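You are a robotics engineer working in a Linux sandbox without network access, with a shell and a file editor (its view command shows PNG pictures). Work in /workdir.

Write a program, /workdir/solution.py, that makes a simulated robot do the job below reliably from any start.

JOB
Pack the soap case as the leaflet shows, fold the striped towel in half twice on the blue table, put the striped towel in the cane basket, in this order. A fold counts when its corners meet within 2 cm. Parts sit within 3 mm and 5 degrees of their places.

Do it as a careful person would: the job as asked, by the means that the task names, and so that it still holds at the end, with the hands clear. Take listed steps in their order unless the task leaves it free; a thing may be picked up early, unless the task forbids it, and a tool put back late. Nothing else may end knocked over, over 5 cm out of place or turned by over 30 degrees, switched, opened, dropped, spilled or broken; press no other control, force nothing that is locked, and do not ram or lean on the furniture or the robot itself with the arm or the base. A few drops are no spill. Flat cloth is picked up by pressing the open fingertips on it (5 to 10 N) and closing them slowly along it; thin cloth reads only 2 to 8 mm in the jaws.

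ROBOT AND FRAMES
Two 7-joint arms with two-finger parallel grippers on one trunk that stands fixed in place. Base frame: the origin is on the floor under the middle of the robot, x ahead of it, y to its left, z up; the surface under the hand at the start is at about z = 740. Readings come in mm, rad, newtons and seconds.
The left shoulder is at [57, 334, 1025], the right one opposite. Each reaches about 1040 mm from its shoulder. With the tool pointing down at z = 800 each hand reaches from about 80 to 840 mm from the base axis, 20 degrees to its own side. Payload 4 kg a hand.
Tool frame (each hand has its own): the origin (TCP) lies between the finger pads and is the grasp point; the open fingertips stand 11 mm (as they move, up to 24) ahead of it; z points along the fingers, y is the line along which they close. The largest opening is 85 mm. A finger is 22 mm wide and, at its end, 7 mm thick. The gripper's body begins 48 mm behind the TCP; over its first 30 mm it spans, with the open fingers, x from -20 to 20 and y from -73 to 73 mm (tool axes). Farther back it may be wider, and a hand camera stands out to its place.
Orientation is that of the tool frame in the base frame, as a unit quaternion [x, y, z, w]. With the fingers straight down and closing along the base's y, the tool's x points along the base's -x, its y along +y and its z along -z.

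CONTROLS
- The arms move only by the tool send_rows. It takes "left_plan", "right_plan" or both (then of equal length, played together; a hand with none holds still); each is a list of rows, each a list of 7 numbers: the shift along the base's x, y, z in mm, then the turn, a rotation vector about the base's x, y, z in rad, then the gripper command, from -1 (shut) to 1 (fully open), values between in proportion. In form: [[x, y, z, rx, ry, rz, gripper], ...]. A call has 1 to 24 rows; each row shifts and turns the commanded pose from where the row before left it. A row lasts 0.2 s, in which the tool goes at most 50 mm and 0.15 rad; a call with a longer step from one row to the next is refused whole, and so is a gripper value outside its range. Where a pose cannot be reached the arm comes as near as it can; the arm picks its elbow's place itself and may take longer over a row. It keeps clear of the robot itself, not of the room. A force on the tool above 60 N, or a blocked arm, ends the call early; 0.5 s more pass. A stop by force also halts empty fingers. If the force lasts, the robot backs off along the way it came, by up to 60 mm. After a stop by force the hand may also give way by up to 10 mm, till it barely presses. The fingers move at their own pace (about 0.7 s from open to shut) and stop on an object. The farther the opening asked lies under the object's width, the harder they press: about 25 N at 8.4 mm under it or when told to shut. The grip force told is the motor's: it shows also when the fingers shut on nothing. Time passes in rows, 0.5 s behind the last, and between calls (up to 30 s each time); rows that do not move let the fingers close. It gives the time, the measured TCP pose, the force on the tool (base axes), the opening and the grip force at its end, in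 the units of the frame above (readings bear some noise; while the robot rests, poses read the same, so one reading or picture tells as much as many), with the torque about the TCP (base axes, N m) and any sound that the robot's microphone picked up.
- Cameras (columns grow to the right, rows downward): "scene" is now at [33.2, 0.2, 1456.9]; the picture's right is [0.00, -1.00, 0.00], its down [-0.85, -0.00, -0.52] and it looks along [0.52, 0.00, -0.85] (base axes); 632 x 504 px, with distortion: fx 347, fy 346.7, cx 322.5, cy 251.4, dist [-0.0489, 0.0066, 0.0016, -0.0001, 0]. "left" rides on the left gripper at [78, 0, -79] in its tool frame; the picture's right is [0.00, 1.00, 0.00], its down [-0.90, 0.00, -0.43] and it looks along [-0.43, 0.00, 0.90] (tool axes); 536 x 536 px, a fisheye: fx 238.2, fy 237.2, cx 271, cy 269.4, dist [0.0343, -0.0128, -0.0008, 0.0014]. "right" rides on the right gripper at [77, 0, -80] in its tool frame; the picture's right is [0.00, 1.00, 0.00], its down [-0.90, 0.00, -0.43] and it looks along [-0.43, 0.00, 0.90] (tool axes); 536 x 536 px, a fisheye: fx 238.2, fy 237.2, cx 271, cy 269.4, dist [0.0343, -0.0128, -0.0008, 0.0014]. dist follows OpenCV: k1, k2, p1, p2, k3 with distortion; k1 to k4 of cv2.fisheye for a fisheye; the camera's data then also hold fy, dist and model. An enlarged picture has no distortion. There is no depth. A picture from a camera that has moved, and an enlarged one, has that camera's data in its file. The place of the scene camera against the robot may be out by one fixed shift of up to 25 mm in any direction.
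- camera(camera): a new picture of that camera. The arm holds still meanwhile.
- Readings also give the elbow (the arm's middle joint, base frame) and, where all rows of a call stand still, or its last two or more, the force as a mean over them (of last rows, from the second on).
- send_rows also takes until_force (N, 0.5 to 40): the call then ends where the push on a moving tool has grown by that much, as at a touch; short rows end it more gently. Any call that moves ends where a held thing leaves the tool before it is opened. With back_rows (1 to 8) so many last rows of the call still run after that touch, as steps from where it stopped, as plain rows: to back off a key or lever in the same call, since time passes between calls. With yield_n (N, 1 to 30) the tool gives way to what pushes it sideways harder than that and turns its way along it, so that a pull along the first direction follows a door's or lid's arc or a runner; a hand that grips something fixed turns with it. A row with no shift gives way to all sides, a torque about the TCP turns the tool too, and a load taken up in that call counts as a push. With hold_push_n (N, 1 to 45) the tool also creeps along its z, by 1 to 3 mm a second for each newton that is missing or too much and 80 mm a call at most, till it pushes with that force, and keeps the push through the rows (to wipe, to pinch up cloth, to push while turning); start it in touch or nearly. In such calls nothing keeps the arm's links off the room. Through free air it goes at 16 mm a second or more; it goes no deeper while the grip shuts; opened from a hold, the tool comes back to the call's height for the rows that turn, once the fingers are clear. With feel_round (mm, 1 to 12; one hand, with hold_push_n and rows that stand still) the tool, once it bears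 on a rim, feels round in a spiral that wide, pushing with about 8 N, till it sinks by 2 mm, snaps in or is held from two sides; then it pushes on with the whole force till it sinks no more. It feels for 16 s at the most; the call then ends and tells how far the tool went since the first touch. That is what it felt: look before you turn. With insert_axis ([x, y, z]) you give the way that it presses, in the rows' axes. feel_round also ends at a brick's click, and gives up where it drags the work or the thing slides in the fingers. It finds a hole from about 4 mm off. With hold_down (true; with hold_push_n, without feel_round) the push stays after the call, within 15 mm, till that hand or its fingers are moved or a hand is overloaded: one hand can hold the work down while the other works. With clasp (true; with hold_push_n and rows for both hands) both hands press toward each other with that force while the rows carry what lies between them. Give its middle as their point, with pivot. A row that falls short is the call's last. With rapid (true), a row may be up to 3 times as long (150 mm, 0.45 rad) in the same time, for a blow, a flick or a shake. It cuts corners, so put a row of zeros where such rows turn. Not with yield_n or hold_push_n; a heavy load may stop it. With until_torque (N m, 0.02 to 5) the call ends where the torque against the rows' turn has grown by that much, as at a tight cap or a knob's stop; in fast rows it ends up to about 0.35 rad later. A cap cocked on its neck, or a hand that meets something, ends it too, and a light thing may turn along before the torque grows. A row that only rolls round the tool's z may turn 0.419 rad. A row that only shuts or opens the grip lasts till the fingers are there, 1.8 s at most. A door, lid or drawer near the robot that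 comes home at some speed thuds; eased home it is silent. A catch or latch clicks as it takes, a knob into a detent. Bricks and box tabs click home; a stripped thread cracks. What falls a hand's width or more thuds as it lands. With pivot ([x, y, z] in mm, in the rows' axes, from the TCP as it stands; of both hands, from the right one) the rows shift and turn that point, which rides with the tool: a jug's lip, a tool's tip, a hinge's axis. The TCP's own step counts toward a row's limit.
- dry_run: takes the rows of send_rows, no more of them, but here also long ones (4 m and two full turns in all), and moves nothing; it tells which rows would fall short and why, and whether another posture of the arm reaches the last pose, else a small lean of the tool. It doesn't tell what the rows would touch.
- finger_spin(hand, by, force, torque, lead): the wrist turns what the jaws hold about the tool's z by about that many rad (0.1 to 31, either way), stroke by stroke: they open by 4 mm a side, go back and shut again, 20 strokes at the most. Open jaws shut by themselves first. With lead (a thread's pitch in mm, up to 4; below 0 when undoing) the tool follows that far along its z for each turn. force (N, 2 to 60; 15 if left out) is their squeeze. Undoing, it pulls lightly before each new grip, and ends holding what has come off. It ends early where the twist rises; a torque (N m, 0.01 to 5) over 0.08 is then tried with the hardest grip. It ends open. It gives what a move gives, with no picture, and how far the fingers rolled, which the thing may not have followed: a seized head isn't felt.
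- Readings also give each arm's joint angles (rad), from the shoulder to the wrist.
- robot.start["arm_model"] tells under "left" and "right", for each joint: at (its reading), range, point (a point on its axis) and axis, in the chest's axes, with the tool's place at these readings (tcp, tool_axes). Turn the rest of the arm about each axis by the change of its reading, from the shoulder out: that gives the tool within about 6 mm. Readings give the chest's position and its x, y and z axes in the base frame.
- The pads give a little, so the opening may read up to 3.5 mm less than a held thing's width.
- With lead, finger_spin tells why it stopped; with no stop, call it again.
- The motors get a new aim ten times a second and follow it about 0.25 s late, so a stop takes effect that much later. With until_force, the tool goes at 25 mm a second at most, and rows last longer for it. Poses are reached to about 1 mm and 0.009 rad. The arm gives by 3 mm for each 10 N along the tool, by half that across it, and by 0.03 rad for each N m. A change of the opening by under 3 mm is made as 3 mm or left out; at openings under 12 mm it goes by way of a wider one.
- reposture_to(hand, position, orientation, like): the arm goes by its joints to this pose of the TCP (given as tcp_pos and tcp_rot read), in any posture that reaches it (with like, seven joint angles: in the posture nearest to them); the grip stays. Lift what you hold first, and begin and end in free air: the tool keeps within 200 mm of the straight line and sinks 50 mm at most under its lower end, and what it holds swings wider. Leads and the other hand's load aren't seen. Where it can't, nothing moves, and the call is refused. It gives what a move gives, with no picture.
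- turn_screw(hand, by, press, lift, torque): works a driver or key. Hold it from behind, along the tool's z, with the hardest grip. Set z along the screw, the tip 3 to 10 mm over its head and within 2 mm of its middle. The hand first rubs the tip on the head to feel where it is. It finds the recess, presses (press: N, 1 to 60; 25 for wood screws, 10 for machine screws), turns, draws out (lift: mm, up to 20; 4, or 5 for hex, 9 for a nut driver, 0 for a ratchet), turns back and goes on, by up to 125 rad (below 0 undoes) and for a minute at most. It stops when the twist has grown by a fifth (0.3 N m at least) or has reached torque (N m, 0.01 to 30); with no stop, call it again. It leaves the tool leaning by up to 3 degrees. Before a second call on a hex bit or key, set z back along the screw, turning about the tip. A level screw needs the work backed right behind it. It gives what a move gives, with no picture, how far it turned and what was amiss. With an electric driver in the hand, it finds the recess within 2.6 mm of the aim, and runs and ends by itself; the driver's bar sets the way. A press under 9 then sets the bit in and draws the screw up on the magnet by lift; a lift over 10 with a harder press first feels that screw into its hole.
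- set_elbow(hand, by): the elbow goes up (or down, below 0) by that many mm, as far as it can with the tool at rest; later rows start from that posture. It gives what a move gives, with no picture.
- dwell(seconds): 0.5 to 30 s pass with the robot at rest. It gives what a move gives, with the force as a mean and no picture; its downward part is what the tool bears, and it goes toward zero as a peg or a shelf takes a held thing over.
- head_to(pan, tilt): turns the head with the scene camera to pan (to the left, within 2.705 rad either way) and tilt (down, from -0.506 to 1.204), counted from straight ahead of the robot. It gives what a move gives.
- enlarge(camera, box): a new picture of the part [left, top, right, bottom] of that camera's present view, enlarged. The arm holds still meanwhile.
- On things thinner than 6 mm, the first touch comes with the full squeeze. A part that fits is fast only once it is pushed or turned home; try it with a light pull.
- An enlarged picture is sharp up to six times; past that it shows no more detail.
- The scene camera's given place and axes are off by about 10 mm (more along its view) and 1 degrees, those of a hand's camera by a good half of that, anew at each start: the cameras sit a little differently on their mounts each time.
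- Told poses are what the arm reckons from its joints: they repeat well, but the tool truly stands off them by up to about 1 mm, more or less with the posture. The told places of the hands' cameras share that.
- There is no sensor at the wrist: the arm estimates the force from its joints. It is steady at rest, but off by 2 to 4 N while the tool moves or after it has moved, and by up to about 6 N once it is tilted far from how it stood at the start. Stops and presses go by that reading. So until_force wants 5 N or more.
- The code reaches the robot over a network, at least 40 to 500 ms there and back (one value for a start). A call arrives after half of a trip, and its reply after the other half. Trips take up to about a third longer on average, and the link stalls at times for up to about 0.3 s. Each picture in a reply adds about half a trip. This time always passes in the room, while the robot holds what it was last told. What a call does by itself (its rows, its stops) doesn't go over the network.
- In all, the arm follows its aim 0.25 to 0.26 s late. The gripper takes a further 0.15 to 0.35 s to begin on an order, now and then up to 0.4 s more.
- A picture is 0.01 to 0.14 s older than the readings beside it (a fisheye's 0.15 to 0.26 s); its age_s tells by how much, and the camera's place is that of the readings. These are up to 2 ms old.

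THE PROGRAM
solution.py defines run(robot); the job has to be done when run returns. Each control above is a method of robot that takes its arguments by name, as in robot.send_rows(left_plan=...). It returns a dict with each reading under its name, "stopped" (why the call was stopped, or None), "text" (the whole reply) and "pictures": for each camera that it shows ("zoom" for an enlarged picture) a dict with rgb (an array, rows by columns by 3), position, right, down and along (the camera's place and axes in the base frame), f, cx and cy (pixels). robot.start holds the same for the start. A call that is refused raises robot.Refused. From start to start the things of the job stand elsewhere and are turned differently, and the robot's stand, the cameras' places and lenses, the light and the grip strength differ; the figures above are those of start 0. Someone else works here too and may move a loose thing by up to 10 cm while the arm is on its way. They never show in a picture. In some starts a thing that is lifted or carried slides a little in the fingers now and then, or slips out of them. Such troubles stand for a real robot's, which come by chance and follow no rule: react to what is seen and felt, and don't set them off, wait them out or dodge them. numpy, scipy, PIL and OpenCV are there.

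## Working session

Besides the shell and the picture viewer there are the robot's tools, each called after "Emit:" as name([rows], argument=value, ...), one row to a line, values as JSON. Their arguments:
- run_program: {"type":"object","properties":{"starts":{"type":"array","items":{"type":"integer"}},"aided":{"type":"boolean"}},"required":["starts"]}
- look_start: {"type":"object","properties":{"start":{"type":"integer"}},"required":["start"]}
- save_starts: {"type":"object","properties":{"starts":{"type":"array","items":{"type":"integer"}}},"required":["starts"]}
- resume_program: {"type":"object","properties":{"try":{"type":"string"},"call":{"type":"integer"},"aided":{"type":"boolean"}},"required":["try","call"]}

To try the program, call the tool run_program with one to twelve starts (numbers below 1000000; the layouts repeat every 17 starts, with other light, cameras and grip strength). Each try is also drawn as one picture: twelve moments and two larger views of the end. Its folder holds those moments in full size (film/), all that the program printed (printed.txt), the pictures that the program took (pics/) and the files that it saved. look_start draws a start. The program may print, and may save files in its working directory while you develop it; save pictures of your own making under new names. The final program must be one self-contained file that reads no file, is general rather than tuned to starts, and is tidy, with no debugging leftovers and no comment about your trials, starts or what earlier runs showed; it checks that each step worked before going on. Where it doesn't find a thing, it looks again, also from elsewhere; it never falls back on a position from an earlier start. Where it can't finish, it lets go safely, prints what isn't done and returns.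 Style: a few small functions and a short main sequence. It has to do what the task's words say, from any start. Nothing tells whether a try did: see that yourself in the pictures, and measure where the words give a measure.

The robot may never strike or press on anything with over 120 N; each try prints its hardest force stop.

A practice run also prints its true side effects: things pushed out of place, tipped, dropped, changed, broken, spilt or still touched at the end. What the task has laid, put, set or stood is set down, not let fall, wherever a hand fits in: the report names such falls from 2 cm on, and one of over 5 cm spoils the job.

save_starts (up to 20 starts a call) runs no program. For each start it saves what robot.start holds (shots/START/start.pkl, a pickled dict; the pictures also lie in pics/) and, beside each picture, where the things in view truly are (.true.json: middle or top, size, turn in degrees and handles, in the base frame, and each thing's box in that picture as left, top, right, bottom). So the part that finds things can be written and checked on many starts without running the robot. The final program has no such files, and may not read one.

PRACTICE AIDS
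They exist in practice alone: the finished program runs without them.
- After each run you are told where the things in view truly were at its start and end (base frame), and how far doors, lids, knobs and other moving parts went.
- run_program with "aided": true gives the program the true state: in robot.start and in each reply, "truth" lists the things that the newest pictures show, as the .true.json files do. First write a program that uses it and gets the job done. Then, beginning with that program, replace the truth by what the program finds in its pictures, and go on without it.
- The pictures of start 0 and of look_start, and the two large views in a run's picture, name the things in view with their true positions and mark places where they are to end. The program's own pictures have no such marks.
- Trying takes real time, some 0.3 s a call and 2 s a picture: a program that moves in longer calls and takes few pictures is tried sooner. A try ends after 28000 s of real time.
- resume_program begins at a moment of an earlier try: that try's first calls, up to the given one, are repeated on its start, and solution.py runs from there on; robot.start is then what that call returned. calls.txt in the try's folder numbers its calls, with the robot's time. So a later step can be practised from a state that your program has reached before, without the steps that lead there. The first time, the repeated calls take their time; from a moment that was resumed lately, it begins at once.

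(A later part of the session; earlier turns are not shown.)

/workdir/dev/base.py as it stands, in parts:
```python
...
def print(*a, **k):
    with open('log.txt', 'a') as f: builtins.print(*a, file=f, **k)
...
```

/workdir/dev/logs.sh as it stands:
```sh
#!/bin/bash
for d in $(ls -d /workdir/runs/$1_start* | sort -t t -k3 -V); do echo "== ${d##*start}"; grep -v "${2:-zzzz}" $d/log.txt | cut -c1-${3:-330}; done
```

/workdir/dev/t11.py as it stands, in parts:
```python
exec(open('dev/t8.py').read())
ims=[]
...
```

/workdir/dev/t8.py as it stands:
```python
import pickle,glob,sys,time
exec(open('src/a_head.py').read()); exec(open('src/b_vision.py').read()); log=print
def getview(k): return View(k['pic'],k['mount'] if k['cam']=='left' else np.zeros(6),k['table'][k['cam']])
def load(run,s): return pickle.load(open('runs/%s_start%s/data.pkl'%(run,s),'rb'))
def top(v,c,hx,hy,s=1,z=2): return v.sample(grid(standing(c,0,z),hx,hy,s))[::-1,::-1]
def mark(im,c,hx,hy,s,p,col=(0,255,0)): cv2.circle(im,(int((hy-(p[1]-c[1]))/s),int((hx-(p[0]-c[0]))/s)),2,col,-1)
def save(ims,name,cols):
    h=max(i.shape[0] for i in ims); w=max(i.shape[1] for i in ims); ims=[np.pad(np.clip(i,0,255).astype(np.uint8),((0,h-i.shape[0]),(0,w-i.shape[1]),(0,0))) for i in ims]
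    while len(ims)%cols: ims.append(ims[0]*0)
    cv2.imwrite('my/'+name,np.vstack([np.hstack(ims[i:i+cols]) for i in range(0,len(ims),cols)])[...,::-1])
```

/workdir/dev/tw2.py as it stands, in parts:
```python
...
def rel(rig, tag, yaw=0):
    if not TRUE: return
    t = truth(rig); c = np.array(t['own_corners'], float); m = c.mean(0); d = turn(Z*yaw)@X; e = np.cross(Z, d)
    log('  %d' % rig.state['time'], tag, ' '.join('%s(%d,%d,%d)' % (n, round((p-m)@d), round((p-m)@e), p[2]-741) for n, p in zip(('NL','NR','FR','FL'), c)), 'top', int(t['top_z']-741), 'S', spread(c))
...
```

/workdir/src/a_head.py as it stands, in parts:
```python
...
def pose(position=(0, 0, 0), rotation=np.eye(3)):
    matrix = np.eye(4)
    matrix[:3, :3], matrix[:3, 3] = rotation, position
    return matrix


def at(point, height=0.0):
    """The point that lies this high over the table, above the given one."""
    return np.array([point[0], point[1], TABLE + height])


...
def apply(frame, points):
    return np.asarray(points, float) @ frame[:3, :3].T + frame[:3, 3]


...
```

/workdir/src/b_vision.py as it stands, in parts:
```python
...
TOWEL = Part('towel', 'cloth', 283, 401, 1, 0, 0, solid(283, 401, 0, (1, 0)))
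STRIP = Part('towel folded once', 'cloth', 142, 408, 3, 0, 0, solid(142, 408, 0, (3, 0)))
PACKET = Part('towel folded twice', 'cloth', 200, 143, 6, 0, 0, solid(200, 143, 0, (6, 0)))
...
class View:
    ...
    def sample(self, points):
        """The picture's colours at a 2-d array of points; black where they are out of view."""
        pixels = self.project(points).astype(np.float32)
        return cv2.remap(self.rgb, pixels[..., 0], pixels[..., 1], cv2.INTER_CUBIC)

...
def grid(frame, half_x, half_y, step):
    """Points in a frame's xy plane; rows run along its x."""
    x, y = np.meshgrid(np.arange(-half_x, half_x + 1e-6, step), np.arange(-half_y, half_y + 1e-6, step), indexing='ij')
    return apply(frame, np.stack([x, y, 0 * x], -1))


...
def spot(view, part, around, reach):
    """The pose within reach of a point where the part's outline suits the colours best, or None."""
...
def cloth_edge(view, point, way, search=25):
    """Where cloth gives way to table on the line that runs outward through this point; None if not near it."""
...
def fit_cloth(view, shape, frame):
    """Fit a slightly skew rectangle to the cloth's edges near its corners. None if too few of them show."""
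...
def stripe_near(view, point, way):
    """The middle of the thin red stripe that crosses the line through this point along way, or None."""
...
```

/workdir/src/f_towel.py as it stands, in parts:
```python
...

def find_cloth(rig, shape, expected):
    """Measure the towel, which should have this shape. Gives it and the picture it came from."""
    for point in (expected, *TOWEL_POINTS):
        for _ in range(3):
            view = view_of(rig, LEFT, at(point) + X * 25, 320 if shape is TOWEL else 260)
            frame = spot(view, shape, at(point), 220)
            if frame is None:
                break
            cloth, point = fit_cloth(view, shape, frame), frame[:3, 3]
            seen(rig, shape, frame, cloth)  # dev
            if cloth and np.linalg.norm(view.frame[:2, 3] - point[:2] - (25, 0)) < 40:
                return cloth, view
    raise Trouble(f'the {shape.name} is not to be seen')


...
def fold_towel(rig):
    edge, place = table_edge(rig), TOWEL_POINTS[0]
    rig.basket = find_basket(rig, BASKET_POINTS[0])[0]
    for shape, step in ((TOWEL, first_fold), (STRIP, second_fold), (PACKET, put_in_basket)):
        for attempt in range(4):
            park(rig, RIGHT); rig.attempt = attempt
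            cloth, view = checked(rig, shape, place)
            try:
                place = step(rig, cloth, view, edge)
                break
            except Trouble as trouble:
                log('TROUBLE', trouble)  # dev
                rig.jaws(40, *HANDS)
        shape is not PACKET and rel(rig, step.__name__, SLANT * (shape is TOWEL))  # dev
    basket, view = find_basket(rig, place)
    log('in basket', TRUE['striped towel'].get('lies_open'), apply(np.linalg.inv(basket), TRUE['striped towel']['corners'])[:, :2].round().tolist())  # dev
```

Emit:
run_program(starts=[2653,2671,2690,2708,2726,2745,2763,2781,2799,2818,2836,2854], aided=true)

```text
start 2653: the program ran to its end; ended at 169 s after 85 calls; force stops 0; side effects: none; picture: runs/048_start2653/film.png
truly, at the start (base frame, mm): copper soap case middle [564.0, 273.0, 756.0], turned -94.0 degrees; soap strainer middle [435.0, 306.0, 761.0], turned -103.0 degrees; laurel soap middle [773.0, 286.0, 757.0], turned 14.0 degrees; rose soap middle [566.0, 430.0, 757.0], turned -101.0 degrees; pumice stone middle [734.0, 440.0, 757.0], turned 49.0 degrees; henna pot middle [675.0, 502.0, 757.0], turned -1.0 degrees; copper case lid middle [678.0, 273.0, 769.0], turned -85.0 degrees; striped towel middle [596.0, -67.0, 741.0], its own corners [[427.0, 121.0, 741.0], [480.0, -276.0, 741.0], [756.0, -250.0, 741.0], [703.0, 147.0, 741.0]], 100% lying open; blue table top [700.0, -20.0, 740.0], turned -90.0 degrees; hamam basket top [542.0, -417.0, 745.0], turned -85.0 degrees; cane basket middle [542.0, -417.0, 760.0], turned -85.0 degrees
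truly, at the end (base frame, mm): copper soap case middle [564.0, 273.0, 756.0], turned -94.0 degrees; soap strainer middle [401.0, 266.0, 761.0], turned -102.0 degrees; rose soap middle [566.0, 430.0, 757.0], turned -101.0 degrees; copper case lid middle [678.0, 273.0, 769.0], turned -85.0 degrees; striped towel middle [524.0, -415.0, 755.0], its own corners [[459.0, -367.0, 747.0], [454.0, -371.0, 748.0], [456.0, -369.0, 747.0], [458.0, -374.0, 746.0]], 22% lying open; blue table top [700.0, -20.0, 740.0], turned -90.0 degrees; hamam basket top [542.0, -417.0, 745.0], turned -85.0 degrees; cane basket middle [542.0, -417.0, 760.0], turned -85.0 degrees

start 2671: the program ran to its end; ended at 149 s after 77 calls; force stops 0; side effects: none; picture: runs/048_start2671/film.png
truly, at the start (base frame, mm): copper soap case middle [592.0, 217.0, 756.0], turned -88.0 degrees; soap strainer middle [460.0, 210.0, 761.0], turned -83.0 degrees; laurel soap middle [662.0, 382.0, 757.0], turned -109.0 degrees; rose soap middle [531.0, 424.0, 757.0], turned -54.0 degrees; pumice stone middle [444.0, 364.0, 757.0], turned 18.0 degrees; henna pot middle [701.0, 439.0, 757.0], turned 90.0 degrees; copper case lid middle [752.0, 269.0, 769.0], turned -87.0 degrees; striped towel middle [599.0, -119.0, 741.0], its own corners [[448.0, 84.0, 741.0], [464.0, -317.0, 741.0], [742.0, -316.0, 741.0], [725.0, 84.0, 741.0]], 100% lying open; blue table top [750.0, -70.0, 740.0], turned -90.0 degrees; hamam basket top [655.0, -466.0, 745.0], turned -82.0 degrees
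truly, at the end (base frame, mm): copper soap case middle [592.0, 217.0, 756.0], turned -88.0 degrees; soap strainer middle [460.0, 210.0, 761.0], turned -83.0 degrees; laurel soap middle [662.0, 382.0, 757.0], turned -109.0 degrees; rose soap middle [531.0, 424.0, 757.0], turned -54.0 degrees; pumice stone middle [444.0, 364.0, 757.0], turned 18.0 degrees; copper case lid middle [752.0, 269.0, 769.0], turned -87.0 degrees; striped towel middle [642.0, -454.0, 757.0], its own corners [[549.0, -441.0, 746.0], [550.0, -403.0, 747.0], [549.0, -405.0, 746.0], [557.0, -422.0, 746.0]], 24% lying open; blue table top [750.0, -70.0, 740.0], turned -90.0 degrees; hamam basket top [655.0, -466.0, 745.0], turned -82.0 degrees; cane basket middle [655.0, -466.0, 760.0], turned -82.0 degrees

start 2690: the program ran to its end; ended at 182 s after 79 calls; force stops 0; side effects: none; picture: runs/048_start2690/film.png
truly, at the start (base frame, mm): copper soap case middle [604.0, 452.0, 756.0], turned -171.0 degrees; soap strainer middle [535.0, 155.0, 761.0], turned 7.0 degrees; laurel soap middle [531.0, 298.0, 757.0], turned -133.0 degrees; rose soap middle [756.0, 441.0, 757.0], turned 122.0 degrees; pumice stone middle [808.0, 344.0, 757.0], turned -121.0 degrees; henna pot middle [732.0, 341.0, 757.0], turned 23.0 degrees; copper case lid middle [719.0, 194.0, 769.0], turned 88.0 degrees; striped towel middle [620.0, -111.0, 741.0], its own corners [[466.0, 90.0, 741.0], [488.0, -311.0, 741.0], [765.0, -306.0, 741.0], [743.0, 95.0, 741.0]], 100% lying open; blue table top [750.0, -70.0, 740.0], turned -90.0 degrees; hamam basket top [683.0, -460.0, 745.0], turned -87.0 degrees
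truly, at the end (base frame, mm): copper soap case middle [604.0, 452.0, 756.0], turned -171.0 degrees; soap strainer middle [535.0, 155.0, 761.0], turned 7.0 degrees; laurel soap middle [531.0, 298.0, 757.0], turned -133.0 degrees; henna pot middle [732.0, 341.0, 757.0], turned 23.0 degrees; copper case lid middle [719.0, 194.0, 769.0], turned 88.0 degrees; striped towel middle [672.0, -452.0, 754.0], its own corners [[616.0, -397.0, 746.0], [577.0, -409.0, 746.0], [594.0, -401.0, 746.0], [605.0, -407.0, 746.0]], 23% lying open; blue table top [750.0, -70.0, 740.0], turned -90.0 degrees; hamam basket top [683.0, -460.0, 745.0], turned -87.0 degrees; cane basket middle [683.0, -460.0, 760.0], turned -87.0 degrees

start 2708: the program ran to its end; ended at 126 s after 57 calls; force stops 0; side effects: none; picture: runs/048_start2708/film.png
truly, at the start (base frame, mm): copper soap case middle [550.0, 194.0, 756.0], turned 87.0 degrees; soap strainer middle [416.0, 240.0, 761.0], turned -97.0 degrees; laurel soap middle [443.0, 425.0, 757.0], turned -107.0 degrees; rose soap middle [628.0, 340.0, 757.0], turned -164.0 degrees; pumice stone middle [716.0, 350.0, 757.0], turned -43.0 degrees; henna pot middle [512.0, 373.0, 757.0], turned 172.0 degrees; copper case lid middle [685.0, 169.0, 769.0], turned -70.0 degrees; striped towel middle [536.0, -146.0, 741.0], its own corners [[374.0, 48.0, 741.0], [412.0, -351.0, 741.0], [689.0, -335.0, 741.0], [649.0, 63.0, 741.0]], 100% lying open; blue table top [700.0, -120.0, 740.0], turned -90.0 degrees; hamam basket top [624.0, -521.0, 745.0], turned -67.0 degrees; cane basket middle [624.0, -521.0, 760.0], turned -67.0 degrees
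truly, at the end (base frame, mm): copper soap case middle [550.0, 194.0, 756.0], turned 87.0 degrees; soap strainer middle [416.0, 240.0, 761.0], turned -97.0 degrees; laurel soap middle [443.0, 425.0, 757.0], turned -107.0 degrees; henna pot middle [512.0, 373.0, 757.0], turned 172.0 degrees; copper case lid middle [685.0, 169.0, 769.0], turned -70.0 degrees; striped towel middle [502.0, -143.0, 743.0], its own corners [[484.0, 71.0, 742.0], [413.0, -319.0, 742.0], [420.0, -332.0, 741.0], [485.0, 56.0, 741.0]], 51% lying open; blue table top [700.0, -120.0, 740.0], turned -90.0 degrees; hamam basket top [624.0, -521.0, 745.0], turned -67.0 degrees; cane basket middle [624.0, -521.0, 760.0], turned -67.0 degrees

start 2726: the program ran to its end; ended at 173 s after 75 calls; force stops 0; side effects: none; picture: runs/048_start2726/film.png
truly, at the start (base frame, mm): copper soap case middle [564.0, 241.0, 756.0], turned -85.0 degrees; soap strainer middle [410.0, 264.0, 761.0], turned -81.0 degrees; laurel soap middle [720.0, 509.0, 757.0], turned 87.0 degrees; rose soap middle [678.0, 423.0, 757.0], turned 146.0 degrees; pumice stone middle [522.0, 394.0, 757.0], turned 14.0 degrees; henna pot middle [439.0, 457.0, 757.0], turned 161.0 degrees; copper case lid middle [727.0, 264.0, 769.0], turned -77.0 degrees; striped towel middle [563.0, -69.0, 741.0], its own corners [[407.0, 130.0, 741.0], [433.0, -270.0, 741.0], [710.0, -263.0, 741.0], [685.0, 137.0, 741.0]], 100% lying open; blue table top [700.0, -20.0, 740.0], turned -90.0 degrees; hamam basket top [618.0, -430.0, 745.0], turned -64.0 degrees
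truly, at the end (base frame, mm): copper soap case middle [564.0, 241.0, 756.0], turned -85.0 degrees; soap strainer middle [410.0, 264.0, 761.0], turned -81.0 degrees; pumice stone middle [522.0, 394.0, 757.0], turned 14.0 degrees; henna pot middle [439.0, 457.0, 757.0], turned 161.0 degrees; copper case lid middle [727.0, 264.0, 769.0], turned -77.0 degrees; striped towel middle [608.0, -415.0, 754.0], its own corners [[549.0, -374.0, 746.0], [529.0, -393.0, 746.0], [540.0, -383.0, 746.0], [551.0, -385.0, 746.0]], 22% lying open; blue table top [700.0, -20.0, 740.0], turned -90.0 degrees; hamam basket top [618.0, -430.0, 745.0], turned -64.0 degrees; cane basket middle [618.0, -430.0, 760.0], turned -64.0 degrees

start 2745: the program ran to its end; ended at 246 s after 117 calls; force stops 0; side effects: none; picture: runs/048_start2745/film.png
truly, at the start (base frame, mm): copper soap case middle [539.0, 154.0, 756.0], turned -87.0 degrees; soap strainer middle [435.0, 165.0, 761.0], turned -97.0 degrees; laurel soap middle [749.0, 412.0, 757.0], turned -21.0 degrees; rose soap middle [604.0, 386.0, 757.0], turned 101.0 degrees; pumice stone middle [540.0, 321.0, 757.0], turned -22.0 degrees; henna pot middle [666.0, 335.0, 757.0], turned 7.0 degrees; copper case lid middle [674.0, 178.0, 769.0], turned -83.0 degrees; striped towel middle [560.0, -150.0, 741.0], its own corners [[393.0, 40.0, 741.0], [441.0, -358.0, 741.0], [718.0, -335.0, 741.0], [669.0, 63.0, 741.0]], 100% lying open; blue table top [700.0, -120.0, 740.0], turned -90.0 degrees; hamam basket top [581.0, -533.0, 745.0], turned -73.0 degrees; leaflet middle [882.0, 113.0, 873.0], turned -97.0 degrees
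truly, at the end (base frame, mm): copper soap case middle [539.0, 154.0, 756.0], turned -87.0 degrees; soap strainer middle [435.0, 165.0, 761.0], turned -97.0 degrees; rose soap middle [604.0, 386.0, 757.0], turned 101.0 degrees; pumice stone middle [540.0, 321.0, 757.0], turned -22.0 degrees; copper case lid middle [674.0, 178.0, 769.0], turned -83.0 degrees; striped towel middle [565.0, -523.0, 755.0], its own corners [[473.0, -549.0, 746.0], [455.0, -502.0, 746.0], [449.0, -519.0, 746.0], [463.0, -525.0, 746.0]], 25% lying open; blue table top [700.0, -120.0, 740.0], turned -90.0 degrees; hamam basket top [581.0, -533.0, 745.0], turned -73.0 degrees; cane basket middle [581.0, -533.0, 760.0], turned -73.0 degrees

start 2763: the program ran to its end; ended at 178 s after 82 calls; force stops 0; side effects: none; picture: runs/048_start2763/film.png
truly, at the start (base frame, mm): copper soap case middle [604.0, 204.0, 756.0], turned -99.0 degrees; soap strainer middle [485.0, 214.0, 761.0], turned -100.0 degrees; laurel soap middle [537.0, 351.0, 757.0], turned -83.0 degrees; rose soap middle [580.0, 443.0, 757.0], turned 174.0 degrees; pumice stone middle [673.0, 423.0, 757.0], turned 94.0 degrees; henna pot middle [473.0, 421.0, 757.0], turned -168.0 degrees; copper case lid middle [751.0, 197.0, 769.0], turned -70.0 degrees; striped towel middle [649.0, -118.0, 741.0], its own corners [[498.0, 85.0, 741.0], [514.0, -316.0, 741.0], [791.0, -315.0, 741.0], [775.0, 85.0, 741.0]], 100% lying open; blue table top [750.0, -70.0, 740.0], turned -90.0 degrees; hamam basket top [635.0, -458.0, 745.0], turned -76.0 degrees; cane basket middle [635.0, -458.0, 760.0], turned -76.0 degrees
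truly, at the end (base frame, mm): copper soap case middle [604.0, 204.0, 756.0], turned -99.0 degrees; soap strainer middle [485.0, 214.0, 761.0], turned -100.0 degrees; laurel soap middle [537.0, 351.0, 757.0], turned -83.0 degrees; rose soap middle [580.0, 443.0, 757.0], turned 174.0 degrees; henna pot middle [473.0, 421.0, 757.0], turned -168.0 degrees; copper case lid middle [751.0, 197.0, 769.0], turned -70.0 degrees; striped towel middle [610.0, -446.0, 755.0], its own corners [[526.0, -401.0, 746.0], [521.0, -413.0, 748.0], [522.0, -410.0, 748.0], [526.0, -415.0, 747.0]], 22% lying open; blue table top [750.0, -70.0, 740.0], turned -90.0 degrees; hamam basket top [635.0, -458.0, 745.0], turned -76.0 degrees; cane basket middle [635.0, -458.0, 760.0], turned -76.0 degrees

start 2781: the program ran to its end; ended at 168 s after 77 calls; force stops 0; side effects: none; picture: runs/048_start2781/film.png
truly, at the start (base frame, mm): copper soap case middle [564.0, 225.0, 756.0], turned -99.0 degrees; soap strainer middle [462.0, 183.0, 761.0], turned -91.0 degrees; laurel soap middle [552.0, 416.0, 757.0], turned 91.0 degrees; rose soap middle [751.0, 452.0, 757.0], turned -118.0 degrees; pumice stone middle [632.0, 416.0, 757.0], turned -155.0 degrees; henna pot middle [432.0, 358.0, 757.0], turned 63.0 degrees; copper case lid middle [709.0, 248.0, 769.0], turned -86.0 degrees; striped towel middle [599.0, -112.0, 741.0], its own corners [[462.0, 100.0, 741.0], [453.0, -301.0, 741.0], [729.0, -318.0, 741.0], [739.0, 83.0, 741.0]], 100% lying open; blue table top [700.0, -70.0, 740.0], turned -90.0 degrees; hamam basket top [562.0, -477.0, 745.0], turned -104.0 degrees
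truly, at the end (base frame, mm): copper soap case middle [564.0, 225.0, 756.0], turned -99.0 degrees; soap strainer middle [462.0, 183.0, 761.0], turned -91.0 degrees; laurel soap middle [552.0, 416.0, 757.0], turned 91.0 degrees; henna pot middle [432.0, 358.0, 757.0], turned 63.0 degrees; copper case lid middle [709.0, 248.0, 769.0], turned -86.0 degrees; striped towel middle [556.0, -455.0, 753.0], its own corners [[498.0, -379.0, 746.0], [484.0, -384.0, 749.0], [486.0, -381.0, 749.0], [493.0, -385.0, 747.0]], 25% lying open; blue table top [700.0, -70.0, 740.0], turned -90.0 degrees; hamam basket top [562.0, -477.0, 745.0], turned -104.0 degrees; cane basket middle [562.0, -477.0, 760.0], turned -104.0 degrees

start 2799: the program ran to its end; ended at 171 s after 76 calls; force stops 0; side effects: none; picture: runs/048_start2799/film.png
truly, at the start (base frame, mm): copper soap case middle [589.0, 248.0, 756.0], turned -75.0 degrees; soap strainer middle [430.0, 254.0, 761.0], turned -122.0 degrees; laurel soap middle [397.0, 443.0, 757.0], turned -2.0 degrees; rose soap middle [580.0, 443.0, 757.0], turned -36.0 degrees; pumice stone middle [678.0, 500.0, 757.0], turned -173.0 degrees; henna pot middle [515.0, 385.0, 757.0], turned -86.0 degrees; copper case lid middle [729.0, 295.0, 769.0], turned 95.0 degrees; striped towel middle [579.0, -69.0, 741.0], its own corners [[418.0, 126.0, 741.0], [455.0, -274.0, 741.0], [731.0, -259.0, 741.0], [693.0, 139.0, 741.0]], 100% lying open; blue table top [700.0, -20.0, 740.0], turned -90.0 degrees; hamam basket top [614.0, -440.0, 745.0], turned -117.0 degrees; cane basket middle [614.0, -440.0, 760.0], turned -117.0 degrees
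truly, at the end (base frame, mm): copper soap case middle [589.0, 248.0, 756.0], turned -75.0 degrees; soap strainer middle [430.0, 254.0, 761.0], turned -122.0 degrees; laurel soap middle [397.0, 443.0, 757.0], turned -2.0 degrees; henna pot middle [515.0, 385.0, 757.0], turned -86.0 degrees; copper case lid middle [729.0, 295.0, 769.0], turned 95.0 degrees; striped towel middle [605.0, -413.0, 754.0], its own corners [[549.0, -336.0, 746.0], [555.0, -323.0, 749.0], [540.0, -323.0, 746.0], [556.0, -331.0, 746.0]], 26% lying open; blue table top [700.0, -20.0, 740.0], turned -90.0 degrees; hamam basket top [618.0, -442.0, 745.0], turned -119.0 degrees; cane basket middle [618.0, -442.0, 760.0], turned -119.0 degrees

start 2818: the program ran to its end; ended at 188 s after 82 calls; force stops 0; side effects: none; picture: runs/048_start2818/film.png
truly, at the start (base frame, mm): copper soap case middle [553.0, 304.0, 756.0], turned -85.0 degrees; soap strainer middle [430.0, 349.0, 761.0], turned -88.0 degrees; laurel soap middle [607.0, 453.0, 757.0], turned 169.0 degrees; rose soap middle [679.0, 471.0, 757.0], turned -117.0 degrees; pumice stone middle [594.0, 540.0, 757.0], turned -21.0 degrees; henna pot middle [511.0, 464.0, 757.0], turned 57.0 degrees; copper case lid middle [670.0, 315.0, 769.0], turned -90.0 degrees; striped towel middle [594.0, -16.0, 741.0], its own corners [[430.0, 176.0, 741.0], [473.0, -223.0, 741.0], [749.0, -203.0, 741.0], [706.0, 195.0, 741.0]], 100% lying open; blue table top [700.0, 30.0, 740.0], turned -90.0 degrees; hamam basket top [562.0, -390.0, 745.0], turned -71.0 degrees; leaflet middle [885.0, 197.0, 873.0], turned -82.0 degrees; cane basket middle [562.0, -390.0, 760.0], turned -71.0 degrees
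truly, at the end (base frame, mm): copper soap case middle [553.0, 304.0, 756.0], turned -85.0 degrees; soap strainer middle [430.0, 349.0, 761.0], turned -88.0 degrees; henna pot middle [511.0, 464.0, 757.0], turned 57.0 degrees; copper case lid middle [670.0, 315.0, 769.0], turned -90.0 degrees; striped towel middle [516.0, -381.0, 756.0], its own corners [[447.0, -348.0, 746.0], [440.0, -353.0, 747.0], [442.0, -351.0, 746.0], [448.0, -355.0, 747.0]], 21% lying open; blue table top [700.0, 30.0, 740.0], turned -90.0 degrees; hamam basket top [562.0, -390.0, 745.0], turned -71.0 degrees; cane basket middle [562.0, -390.0, 760.0], turned -71.0 degrees

start 2836: the program ran to its end; ended at 150 s after 77 calls; force stops 0; side effects: none; picture: runs/048_start2836/film.png
truly, at the start (base frame, mm): copper soap case middle [592.0, 254.0, 756.0], turned -84.0 degrees; soap strainer middle [454.0, 246.0, 761.0], turned -87.0 degrees; laurel soap middle [557.0, 419.0, 757.0], turned 50.0 degrees; rose soap middle [572.0, 507.0, 757.0], turned -144.0 degrees; pumice stone middle [659.0, 467.0, 757.0], turned 88.0 degrees; henna pot middle [437.0, 391.0, 757.0], turned 78.0 degrees; copper case lid middle [754.0, 284.0, 769.0], turned -83.0 degrees; striped towel middle [599.0, -44.0, 741.0], its own corners [[452.0, 162.0, 741.0], [460.0, -239.0, 741.0], [737.0, -244.0, 741.0], [729.0, 157.0, 741.0]], 100% lying open; blue table top [750.0, -20.0, 740.0], turned -90.0 degrees; hamam basket top [732.0, -414.0, 745.0], turned -101.0 degrees
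truly, at the end (base frame, mm): copper soap case middle [592.0, 254.0, 756.0], turned -84.0 degrees; soap strainer middle [454.0, 246.0, 761.0], turned -87.0 degrees; laurel soap middle [557.0, 419.0, 757.0], turned 50.0 degrees; rose soap middle [572.0, 507.0, 757.0], turned -144.0 degrees; henna pot middle [437.0, 391.0, 757.0], turned 78.0 degrees; copper case lid middle [754.0, 284.0, 769.0], turned -83.0 degrees; striped towel middle [729.0, -392.0, 753.0], its own corners [[693.0, -344.0, 746.0], [685.0, -307.0, 748.0], [651.0, -324.0, 746.0], [678.0, -331.0, 746.0]], 25% lying open; blue table top [750.0, -20.0, 740.0], turned -90.0 degrees; hamam basket top [732.0, -414.0, 745.0], turned -101.0 degrees; cane basket middle [732.0, -414.0, 760.0], turned -101.0 degrees

start 2854: the program ran to its end; ended at 152 s after 77 calls; force stops 0; side effects: none; picture: runs/048_start2854/film.png
truly, at the start (base frame, mm): copper soap case middle [604.0, 310.0, 756.0], turned -89.0 degrees; soap strainer middle [493.0, 261.0, 761.0], turned -92.0 degrees; laurel soap middle [717.0, 521.0, 757.0], turned 150.0 degrees; rose soap middle [499.0, 386.0, 757.0], turned -113.0 degrees; pumice stone middle [774.0, 414.0, 757.0], turned 88.0 degrees; henna pot middle [572.0, 513.0, 757.0], turned -79.0 degrees; copper case lid middle [748.0, 261.0, 769.0], turned -89.0 degrees; striped towel middle [652.0, -54.0, 741.0], its own corners [[501.0, 149.0, 741.0], [517.0, -252.0, 741.0], [794.0, -252.0, 741.0], [778.0, 149.0, 741.0]], 100% lying open; blue table top [750.0, -20.0, 740.0], turned -90.0 degrees; hamam basket top [651.0, -405.0, 745.0], turned -101.0 degrees
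truly, at the end (base frame, mm): copper soap case middle [604.0, 310.0, 756.0], turned -89.0 degrees; soap strainer middle [493.0, 261.0, 761.0], turned -92.0 degrees; rose soap middle [499.0, 386.0, 757.0], turned -113.0 degrees; copper case lid middle [748.0, 261.0, 769.0], turned -89.0 degrees; striped towel middle [630.0, -388.0, 755.0], its own corners [[569.0, -337.0, 746.0], [553.0, -336.0, 746.0], [556.0, -334.0, 746.0], [560.0, -341.0, 746.0]], 23% lying open; blue table top [750.0, -20.0, 740.0], turned -90.0 degrees; hamam basket top [651.0, -405.0, 745.0], turned -101.0 degrees; cane basket middle [651.0, -405.0, 760.0], turned -101.0 degrees
```

```bash
cd /workdir && dev/logs.sh 048 "held thing\|basket again\|first_fold NL(-[12],20[78],.) NR(-[45],-19[45]"
```

```text
== 2653
0 {'tx': 7, 'hx': 1, 'side': 18, 'undo': -1}
mount 2.5714637016552113
  seen towel 1.26 size [284. 401.] n14
   aim err [2.1 4.3] [-0.8 -1. ]
   unmoved 3 3
   pinch (2.6, 40.4) (2.6, 41.1)
   stripe -2.4
   aim err [-0.3  1.2] [-2.  -2.1]
   pinch (2.6, 8.3) (3.8, 10.4)
  108 hang2 NL(7,8,21) NR(-6,-4,25) FR(-3,-4,19) FL(3,0,21) top 223 S 19
  120 second_fold NL(0,4,0) NR(0,-3,5) FR(0,2,3) FL(0,-4,1) top 27 S 9
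  seen twice 1.19 size [201. 143.] n13
   aim err [2.2 0.7]
   pinch (12.8, 41.2)
  141 grasp NL(1,4,0) NR(-3,-2,4) FR(0,2,1) FL(1,-4,0) top 36 S 8
  145 hang3 NL(2,5,162) NR(-2,-3,163) FR(-1,2,164) FL(2,-3,162) top 207 S 9
  154 laid NL(2,4,5) NR(-2,-3,7) FR(-1,2,8) FL(1,-3,6) top 50 S 8
  162 END NL(3,3,6) NR(-3,0,7) FR(-1,1,6) FL(1,-4,5) top 41 S 7
in basket 0.22 [[-88.0, 65.0], [-84.0, -66.0], [78.0, -32.0], [45.0, 98.0]]
== 2671
1 {'tx': 9, 'hx': 1, 'side': 18, 'undo': 0.5}
   aim err [0.9 1.9] [-0.2 -2.3]
   pinch (2.4, 33.9) (2.4, 33.9)
  63 first_fold NL(0,208,1) NR(-5,-194,1) FR(3,-207,0) FL(2,193,0) top 17 S 415
   stripe -2.5
   aim err [1.5 0.8] [-3.9 -2. ]
   pinch (1.9, 31.6) (2.4, 12.8)
  91 hang2 NL(7,-2,19) NR(-9,-2,25) FR(-4,4,21) FL(5,0,20) top 223 S 17
  102 second_fold NL(4,-16,0) NR(0,14,2) FR(-6,12,0) FL(2,-10,1) top 33 S 30
  seen twice 1.27 size [200. 138.] n15
   aim err [-3.   5.7]
   pinch (7.6, 21.1)
  123 grasp NL(3,-15,-1) NR(-4,11,1) FR(-3,12,0) FL(3,-9,0) top 40 S 28
  127 hang3 NL(-2,-16,144) NR(-8,10,168) FR(4,14,155) FL(5,-8,154) top 208 S 37
  136 laid NL(-7,-16,5) NR(1,10,9) FR(5,14,5) FL(2,-7,5) top 51 S 32
  142 END NL(-5,-23,5) NR(0,15,6) FR(-1,13,5) FL(5,-5,5) top 43 S 38
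  seen asket 0.99 err [1. 0.]
in basket 0.24 [[-100.0, 72.0], [-100.0, -60.0], [81.0, -31.0], [46.0, 98.0]]
== 2690
2 {'tx': 7, 'hx': -0.5, 'side': 18, 'undo': 1}
   aim err [0.4 3.8] [-0.5 -0.4]
   pinch (2.4, 43.2) (2.4, 42.0)
  79 first_fold NL(0,208,1) NR(-5,-194,1) FR(4,-207,0) FL(1,194,0) top 17 S 415
   stripe -2.9
   aim err [1.5 0.8] [-2.1 -1.6]
   pinch (2.0, 42.2) (4.1, 12.6)
  113 hang2 NL(7,8,21) NR(-7,-6,25) FR(-4,-2,22) FL(4,-2,21) top 222 S 20
  126 second_fold NL(0,4,0) NR(-1,-2,5) FR(0,2,3) FL(0,-3,1) top 24 S 8
  seen twice 1.26 size [200. 144.] n14
   aim err [3.  2.9]
   pinch (8.0, 25.6)
  151 grasp NL(1,3,0) NR(-2,-1,2) FR(0,2,1) FL(0,-3,0) top 33 S 6
  155 hang3 NL(4,4,158) NR(-4,-2,163) FR(-2,2,163) FL(1,-4,159) top 205 S 12
  167 laid NL(1,4,7) NR(-2,-2,9) FR(0,2,8) FL(1,-4,7) top 49 S 8
  174 END NL(18,6,5) NR(-21,-6,5) FR(-4,2,5) FL(7,-4,5) top 37 S 41
  seen asket 1.00 err [-3. -2.]
in basket 0.23 [[-103.0, 53.0], [-61.0, -72.0], [94.0, -37.0], [59.0, 98.0]]
== 2708
3 {'tx': 9, 'hx': -0.5, 'side': 18, 'undo': -1}
  seen towel 1.27 size [283. 399.] n13
   aim err [-0.1  5.7] [-0.7  0.8]
   pinch (2.2, 26.9) (2.2, 26.9)
  seen  once 1.21 size [141. 407.] n14
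   stripe -4.0
   aim err [1.9 1.5] [-4.6  0.6]
   pinch (0.0, 0.3) (4.1, 10.7)
TROUBLE the fingers did not get hold of the towel
  seen  once 1.16 size [142. 380.] n15
dev_run main fold_towel checked <run_path>.Trouble: the towel folded once measures 142 by 380 mm
== 2726
4 {'tx': 7, 'hx': 1, 'side': 18, 'undo': 0.5}
   aim err [-1.3  2. ] [-0.1 -2.8]
   pinch (2.4, 22.1) (2.4, 21.4)
   stripe -2.0
   aim err [ 2.  -0.8] [-0.7 -2.9]
   pinch (2.4, 21.9) (3.6, 8.1)
  107 hang2 NL(4,10,22) NR(-4,-5,26) FR(-2,-3,21) FL(2,-2,21) top 223 S 18
  120 second_fold NL(0,4,0) NR(0,-2,5) FR(0,3,3) FL(0,-6,2) top 28 S 10
   aim err [ 2.7 -0.4]
   pinch (87.2, 1.3)
  148 grasp NL(4,5,0) NR(-10,-5,-1) FR(2,5,0) FL(4,-4,0) top 37 S 18
  153 hang3 NL(3,6,142) NR(-4,-4,139) FR(0,3,142) FL(2,-4,142) top 188 S 13
  WHY every row is in reach
      right [ 564. -403.  773.] [ 562. -399.  751.] [-0.44  0.86 -0.48  1.62  0.52  0.77  1.71]
TROUBLE the right hand did not get to its place
  WHY every row is in reach
      right [ 563. -399.  868.] [ 565. -402.  890.] [-0.48  0.72 -0.57  1.54  0.43  1.    1.78]
dev_run main fold_towel park rise go move <run_path>.Trouble: the right hand did not get to its place
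== 2745
5 {'tx': 9, 'hx': 1, 'side': 18, 'undo': 1}
   aim err [-0.4  3.7] [-0.6 -1.3]
   pinch (2.4, 25.2) (2.4, 24.8)
  80 first_fold NL(0,208,0) NR(-5,-194,1) FR(4,-207,0) FL(1,192,0) top 17 S 415
   stripe -3.3
   aim err [ 1.1 -0.4] [-3.3 -2.1]
   pinch (0.0, 18.9) (4.4, 5.4)
TROUBLE the fingers did not get hold of the towel
  seen  once 1.21 size [141. 390.] n15
   stripe None
   aim err [-1.5  7.9] [-14.3  -1.3]
   pinch (0.0, 20.0) (3.2, 24.6)
TROUBLE the fingers did not get hold of the towel
  seen  once 1.20 size [141. 387.] n14
   stripe 0.5
   aim err [3.1 1.7] [-10.1  -6.2]
   pinch (2.4, 10.0) (3.2, 24.7)
  174 hang2 NL(9,-3,17) NR(-16,17,47) FR(1,-7,19) FL(6,-7,21) top 223 S 44
  187 second_fold NL(-10,-21,0) NR(15,19,0) FR(-5,4,1) FL(0,-2,0) top 33 S 47
  seen twice 1.23 size [206. 141.] n16
   aim err [-17.3   3.8]
   pinch (6.8, 12.9)
  215 grasp NL(-8,-19,0) NR(4,15,11) FR(2,6,0) FL(4,-3,0) top 37 S 38
  220 hang3 NL(-8,-18,151) NR(6,19,187) FR(0,4,168) FL(2,-6,168) top 214 S 53
  231 laid NL(-15,-18,5) NR(9,19,25) FR(3,5,9) FL(3,-6,7) top 53 S 49
  238 END NL(5,-28,5) NR(2,22,5) FR(-9,8,5) FL(2,-2,5) top 47 S 50
in basket 0.25 [[-116.0, 54.0], [-88.0, -67.0], [89.0, -36.0], [65.0, 98.0]]
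== 2763
6 {'tx': 7, 'hx': -0.5, 'side': 27, 'undo': -1}
  seen towel 1.19 size [285. 403.] n12
   aim err [3.8 4.2] [ 0.  -2.5]
   unmoved 4 3
   pinch (6.0, 3.9) (5.5, 2.9)
  78 first_fold NL(0,209,0) NR(-3,-194,1) FR(5,-208,0) FL(-2,193,0) top 16 S 417
  seen  once 1.22 size [142. 408.] n14
   stripe -4.6
   aim err [-0.7  1.1] [-1.9 -1.2]
   pinch (2.3, 9.5) (3.9, 5.1)
  110 hang2 NL(10,15,20) NR(-8,-7,24) FR(-2,-7,18) FL(0,-2,20) top 221 S 28
  122 second_fold NL(0,9,0) NR(-1,-4,5) FR(-1,0,3) FL(1,-5,2) top 22 S 14
  seen twice 1.23 size [202. 148.] n13
   aim err [3.  4.2]
   pinch (8.1, 22.5)
  145 grasp NL(2,8,0) NR(-3,-4,5) FR(0,0,1) FL(2,-4,0) top 36 S 14
  150 hang3 NL(4,8,157) NR(-4,-4,162) FR(-2,0,162) FL(2,-4,159) top 205 S 15
  160 laid NL(2,8,5) NR(-2,-4,9) FR(-1,1,7) FL(1,-4,6) top 50 S 14
  170 END NL(4,8,5) NR(-3,-3,7) FR(-2,0,7) FL(1,-6,6) top 38 S 14
  seen asket 0.94 err [-3.  4.]
in basket 0.22 [[-93.0, 74.0], [-95.0, -62.0], [72.0, -45.0], [43.0, 92.0]]
== 2781
7 {'tx': 9, 'hx': -0.5, 'side': 27, 'undo': 0.5}
   aim err [-0.4  4.8] [0.2 0.5]
   pinch (2.4, 43.8) (2.4, 43.9)
   stripe -3.4
   aim err [0.7 0.8] [-4.4 -0.2]
   pinch (2.4, 13.2) (3.5, 17.1)
  107 hang2 NL(11,10,20) NR(-10,-4,26) FR(-9,-4,19) FL(7,-2,21) top 224 S 26
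  118 second_fold NL(0,3,0) NR(2,-1,5) FR(-1,1,3) FL(0,-3,2) top 25 S 7
   aim err [-0.3  0.6]
   pinch (6.7, 30.8)
  140 grasp NL(1,4,0) NR(-3,-2,4) FR(1,2,2) FL(0,-2,1) top 35 S 8
  145 hang3 NL(5,4,161) NR(-4,-4,168) FR(-2,0,168) FL(1,-2,164) top 209 S 14
  155 laid NL(2,4,5) NR(-2,-3,9) FR(-1,1,9) FL(1,-2,6) top 50 S 9
  161 END NL(7,5,5) NR(-6,-3,8) FR(-4,0,8) FL(3,-2,6) top 32 S 15
in basket 0.25 [[-97.0, -57.0], [94.0, -42.0], [79.0, 95.0], [-88.0, 76.0]]
== 2799
8 {'tx': 7, 'hx': 1, 'side': 27, 'undo': 1}
   aim err [3.1 4.4] [ 1.4 -0.9]
   pinch (2.4, 43.6) (2.4, 43.9)
   stripe -2.7
   aim err [1.3 1.4] [-1.3 -1.1]
   pinch (3.3, 8.1) (2.9, 44.0)
  105 hang2 NL(7,-2,16) NR(-8,7,35) FR(-2,-3,18) FL(4,-3,20) top 223 S 26
  117 second_fold NL(-4,-10,0) NR(8,10,4) FR(-4,3,2) FL(0,-2,0) top 25 S 23
  seen twice 1.30 size [202. 142.] n12
   aim err [-4.5  5.6]
   pinch (8.4, 42.3)
  140 grasp NL(0,-10,-1) NR(1,9,3) FR(-1,3,2) FL(1,-2,0) top 46 S 19
  145 hang3 NL(-4,-11,157) NR(4,9,171) FR(-2,2,165) FL(2,-1,162) top 211 S 26
  155 laid NL(-6,-10,5) NR(6,9,14) FR(-1,2,8) FL(1,-1,6) top 54 S 23
  163 END NL(2,-7,5) NR(2,7,8) FR(-11,1,5) FL(7,0,5) top 33 S 18
  seen asket 0.98 err [2. 0.]
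in basket 0.26 [[-117.0, -61.0], [72.0, -41.0], [48.0, 96.0], [-129.0, 63.0]]
== 2818
9 {'tx': 9, 'hx': 1, 'side': 27, 'undo': -1}
   aim err [-0.4  5.7] [-0.5  1.7]
   pinch (2.8, 10.6) (2.3, 36.8)
  87 first_fold NL(1,208,0) NR(-4,-194,1) FR(4,-207,0) FL(-1,193,0) top 16 S 415
   stripe -3.2
   aim err [-2.2  1.7] [-5.2 -0.5]
   pinch (2.8, 5.0) (3.9, 8.2)
  119 hang2 NL(6,12,22) NR(-5,-5,26) FR(-2,-6,19) FL(1,-1,22) top 222 S 21
  131 second_fold NL(0,4,0) NR(0,-2,5) FR(-2,0,3) FL(2,-4,2) top 22 S 8
   aim err [-0.1  3.5]
   pinch (9.2, 35.9)
  155 grasp NL(2,3,0) NR(-3,-2,4) FR(0,1,1) FL(2,-3,0) top 35 S 8
  160 hang3 NL(4,4,161) NR(-2,-2,165) FR(-2,1,164) FL(2,-3,162) top 207 S 9
  170 laid NL(1,3,5) NR(-2,-2,9) FR(0,2,8) FL(1,-3,7) top 50 S 6
  180 END NL(4,3,5) NR(-4,0,6) FR(-2,1,5) FL(3,-4,6) top 39 S 9
in basket 0.21 [[-103.0, 72.0], [-117.0, -57.0], [48.0, -29.0], [32.0, 98.0]]
== 2836
10 {'tx': 7, 'hx': -0.5, 'side': 27, 'undo': 0.5}
   aim err [1.7 3.2] [-0.5 -1.4]
   pinch (2.3, 41.6) (2.3, 41.5)
  62 first_fold NL(-2,206,1) NR(-5,-194,1) FR(6,-207,0) FL(1,194,0) top 17 S 413
  seen  once 1.20 size [141. 407.] n13
   stripe -3.0
   aim err [3.4 0.4] [-1. -2.]
   pinch (2.3, 41.7) (3.6, 9.9)
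  91 hang2 NL(7,-14,4) NR(-4,20,42) FR(-4,-6,16) FL(2,0,19) top 220 S 52
  102 second_fold NL(-13,-24,0) NR(17,24,0) FR(-4,0,2) FL(1,0,0) top 26 S 57
  seen twice 1.14 size [204. 142.] n12
   aim err [-16.6  -0.7]
   pinch (7.6, 19.2)
  123 grasp NL(-8,-20,0) NR(4,18,13) FR(-1,2,0) FL(5,0,0) top 36 S 42
  127 hang3 NL(-4,-16,145) NR(0,18,184) FR(0,2,163) FL(4,-4,160) top 208 S 52
  137 laid NL(7,-13,5) NR(-1,17,28) FR(-4,1,12) FL(-1,-4,9) top 52 S 39
  143 END NL(20,-14,5) NR(4,21,7) FR(-26,-3,5) FL(2,-4,5) top 36 S 47
in basket 0.25 [[-100.0, -41.0], [90.0, -37.0], [76.0, 96.0], [-98.0, 71.0]]
== 2854
11 {'tx': 9, 'hx': -0.5, 'side': 27, 'undo': 1}
   aim err [2.5 6.4] [-3.4  1.6]
   pinch (2.3, 38.8) (2.3, 39.2)
   stripe -4.1
   aim err [0.4 1.9] [-5.5 -0. ]
   pinch (2.3, 8.7) (3.6, 14.9)
  94 hang2 NL(10,10,21) NR(-9,-8,26) FR(-7,-3,20) FL(6,2,22) top 225 S 27
  105 second_fold NL(0,-1,0) NR(0,-1,5) FR(-2,4,3) FL(2,-2,2) top 27 S 7
  seen twice 1.28 size [203. 140.] n14
   aim err [1.7 3.4]
   pinch (7.1, 30.6)
  126 grasp NL(0,0,-1) NR(-4,-2,2) FR(2,5,2) FL(2,-2,0) top 36 S 9
  130 hang3 NL(5,1,159) NR(-3,-2,167) FR(-2,4,166) FL(0,-3,163) top 209 S 12
  140 laid NL(0,0,8) NR(-1,-1,13) FR(0,4,13) FL(1,-3,10) top 52 S 8
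  145 END NL(9,1,5) NR(-7,0,5) FR(-4,3,5) FL(1,-4,5) top 40 S 16
  seen asket 0.96 err [-3. -5.]
in basket 0.23 [[-108.0, 53.0], [-95.0, -70.0], [83.0, -18.0], [44.0, 104.0]]
```

```bash
cd /workdir
cat > dev/t12.py <<'E'
exec(open('dev/t8.py').read())
import glob
ims=[]
for d in sorted(glob.glob('runs/048_*')):
  s=d[-4:]; K=load('048',s); done=0
  for k in K:
    if 'find_cloth' not in k['tag']: continue
    v=getview(k); t=k['truth']['striped towel']; c=np.array(t['own_corners'],float); sh=TOWEL if t['lies_open']>.8 else STRIP if t['lies_open']>.4 else PACKET
    f=spot(v,sh,at(t['centre']),100); cl=f is not None and fit_cloth(v,sh,f)
    if cl and len(cl.edges)<14 and len(ims)<0: pass
    if sh is STRIP and cl and not done:
        done=1; h=[q for q in K if q['tag'].startswith('pinch/second')][0]; hv=getview(h)
        hem=cloth_edge(v,apply(cl.frame,(-75,-4,2)),-cl.frame[:3,0]); fr=pose(hem,cl.frame[:3,:3])
        im=np.ascontiguousarray(hv.sample(grid(fr@pose(X*10),22,45,.25))[::-1,::-1]); im=(im-im.mean((0,1)))*2+150; im[128,::6]=0; im[::6,180]=0
        cv2.putText(im,s,(2,12),0,.45,(0,0,0)); ims.append(im)
        h2=cloth_edge(hv,hem,-cl.frame[:3,0]); fold=cloth_edge(v,apply(cl.frame,(68,-6,5)),cl.frame[:3,0]); st=stripe_near(v,fold-cl.frame[:3,0]*12,cl.frame[:3,1])
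        print(s,'hover-hem %.1f'%((h2-hem)@cl.frame[:3,0]),'tied stripe %.1f'%((st-cl.frame[:3,3])@cl.frame[:3,1]), 'vs M %.1f'%((st-c.mean(0))@cl.frame[:3,1]))
save(ims,'a6.png',4)
E
python3 dev/t12.py
```

```text
2653 hover-hem 0.4 tied stripe 0.4 vs M -0.5
2671 hover-hem 1.3 tied stripe 0.3 vs M -0.9
2690 hover-hem 0.3 tied stripe -0.9 vs M -1.6
2708 hover-hem 0.1 tied stripe -1.8 vs M -0.8
2726 hover-hem 0.1 tied stripe 0.7 vs M -2.7
2745 hover-hem 0.1 tied stripe -0.5 vs M -2.4
2763 hover-hem 0.3 tied stripe -1.0 vs M -0.5
2781 hover-hem 0.6 tied stripe -1.6 vs M -1.4
2799 hover-hem 0.0 tied stripe -0.6 vs M -1.0
2818 hover-hem 0.4 tied stripe 0.5 vs M 0.7
2836 hover-hem 0.6 tied stripe -0.9 vs M -1.4
2854 hover-hem 0.9 tied stripe -2.6 vs M -0.8
```

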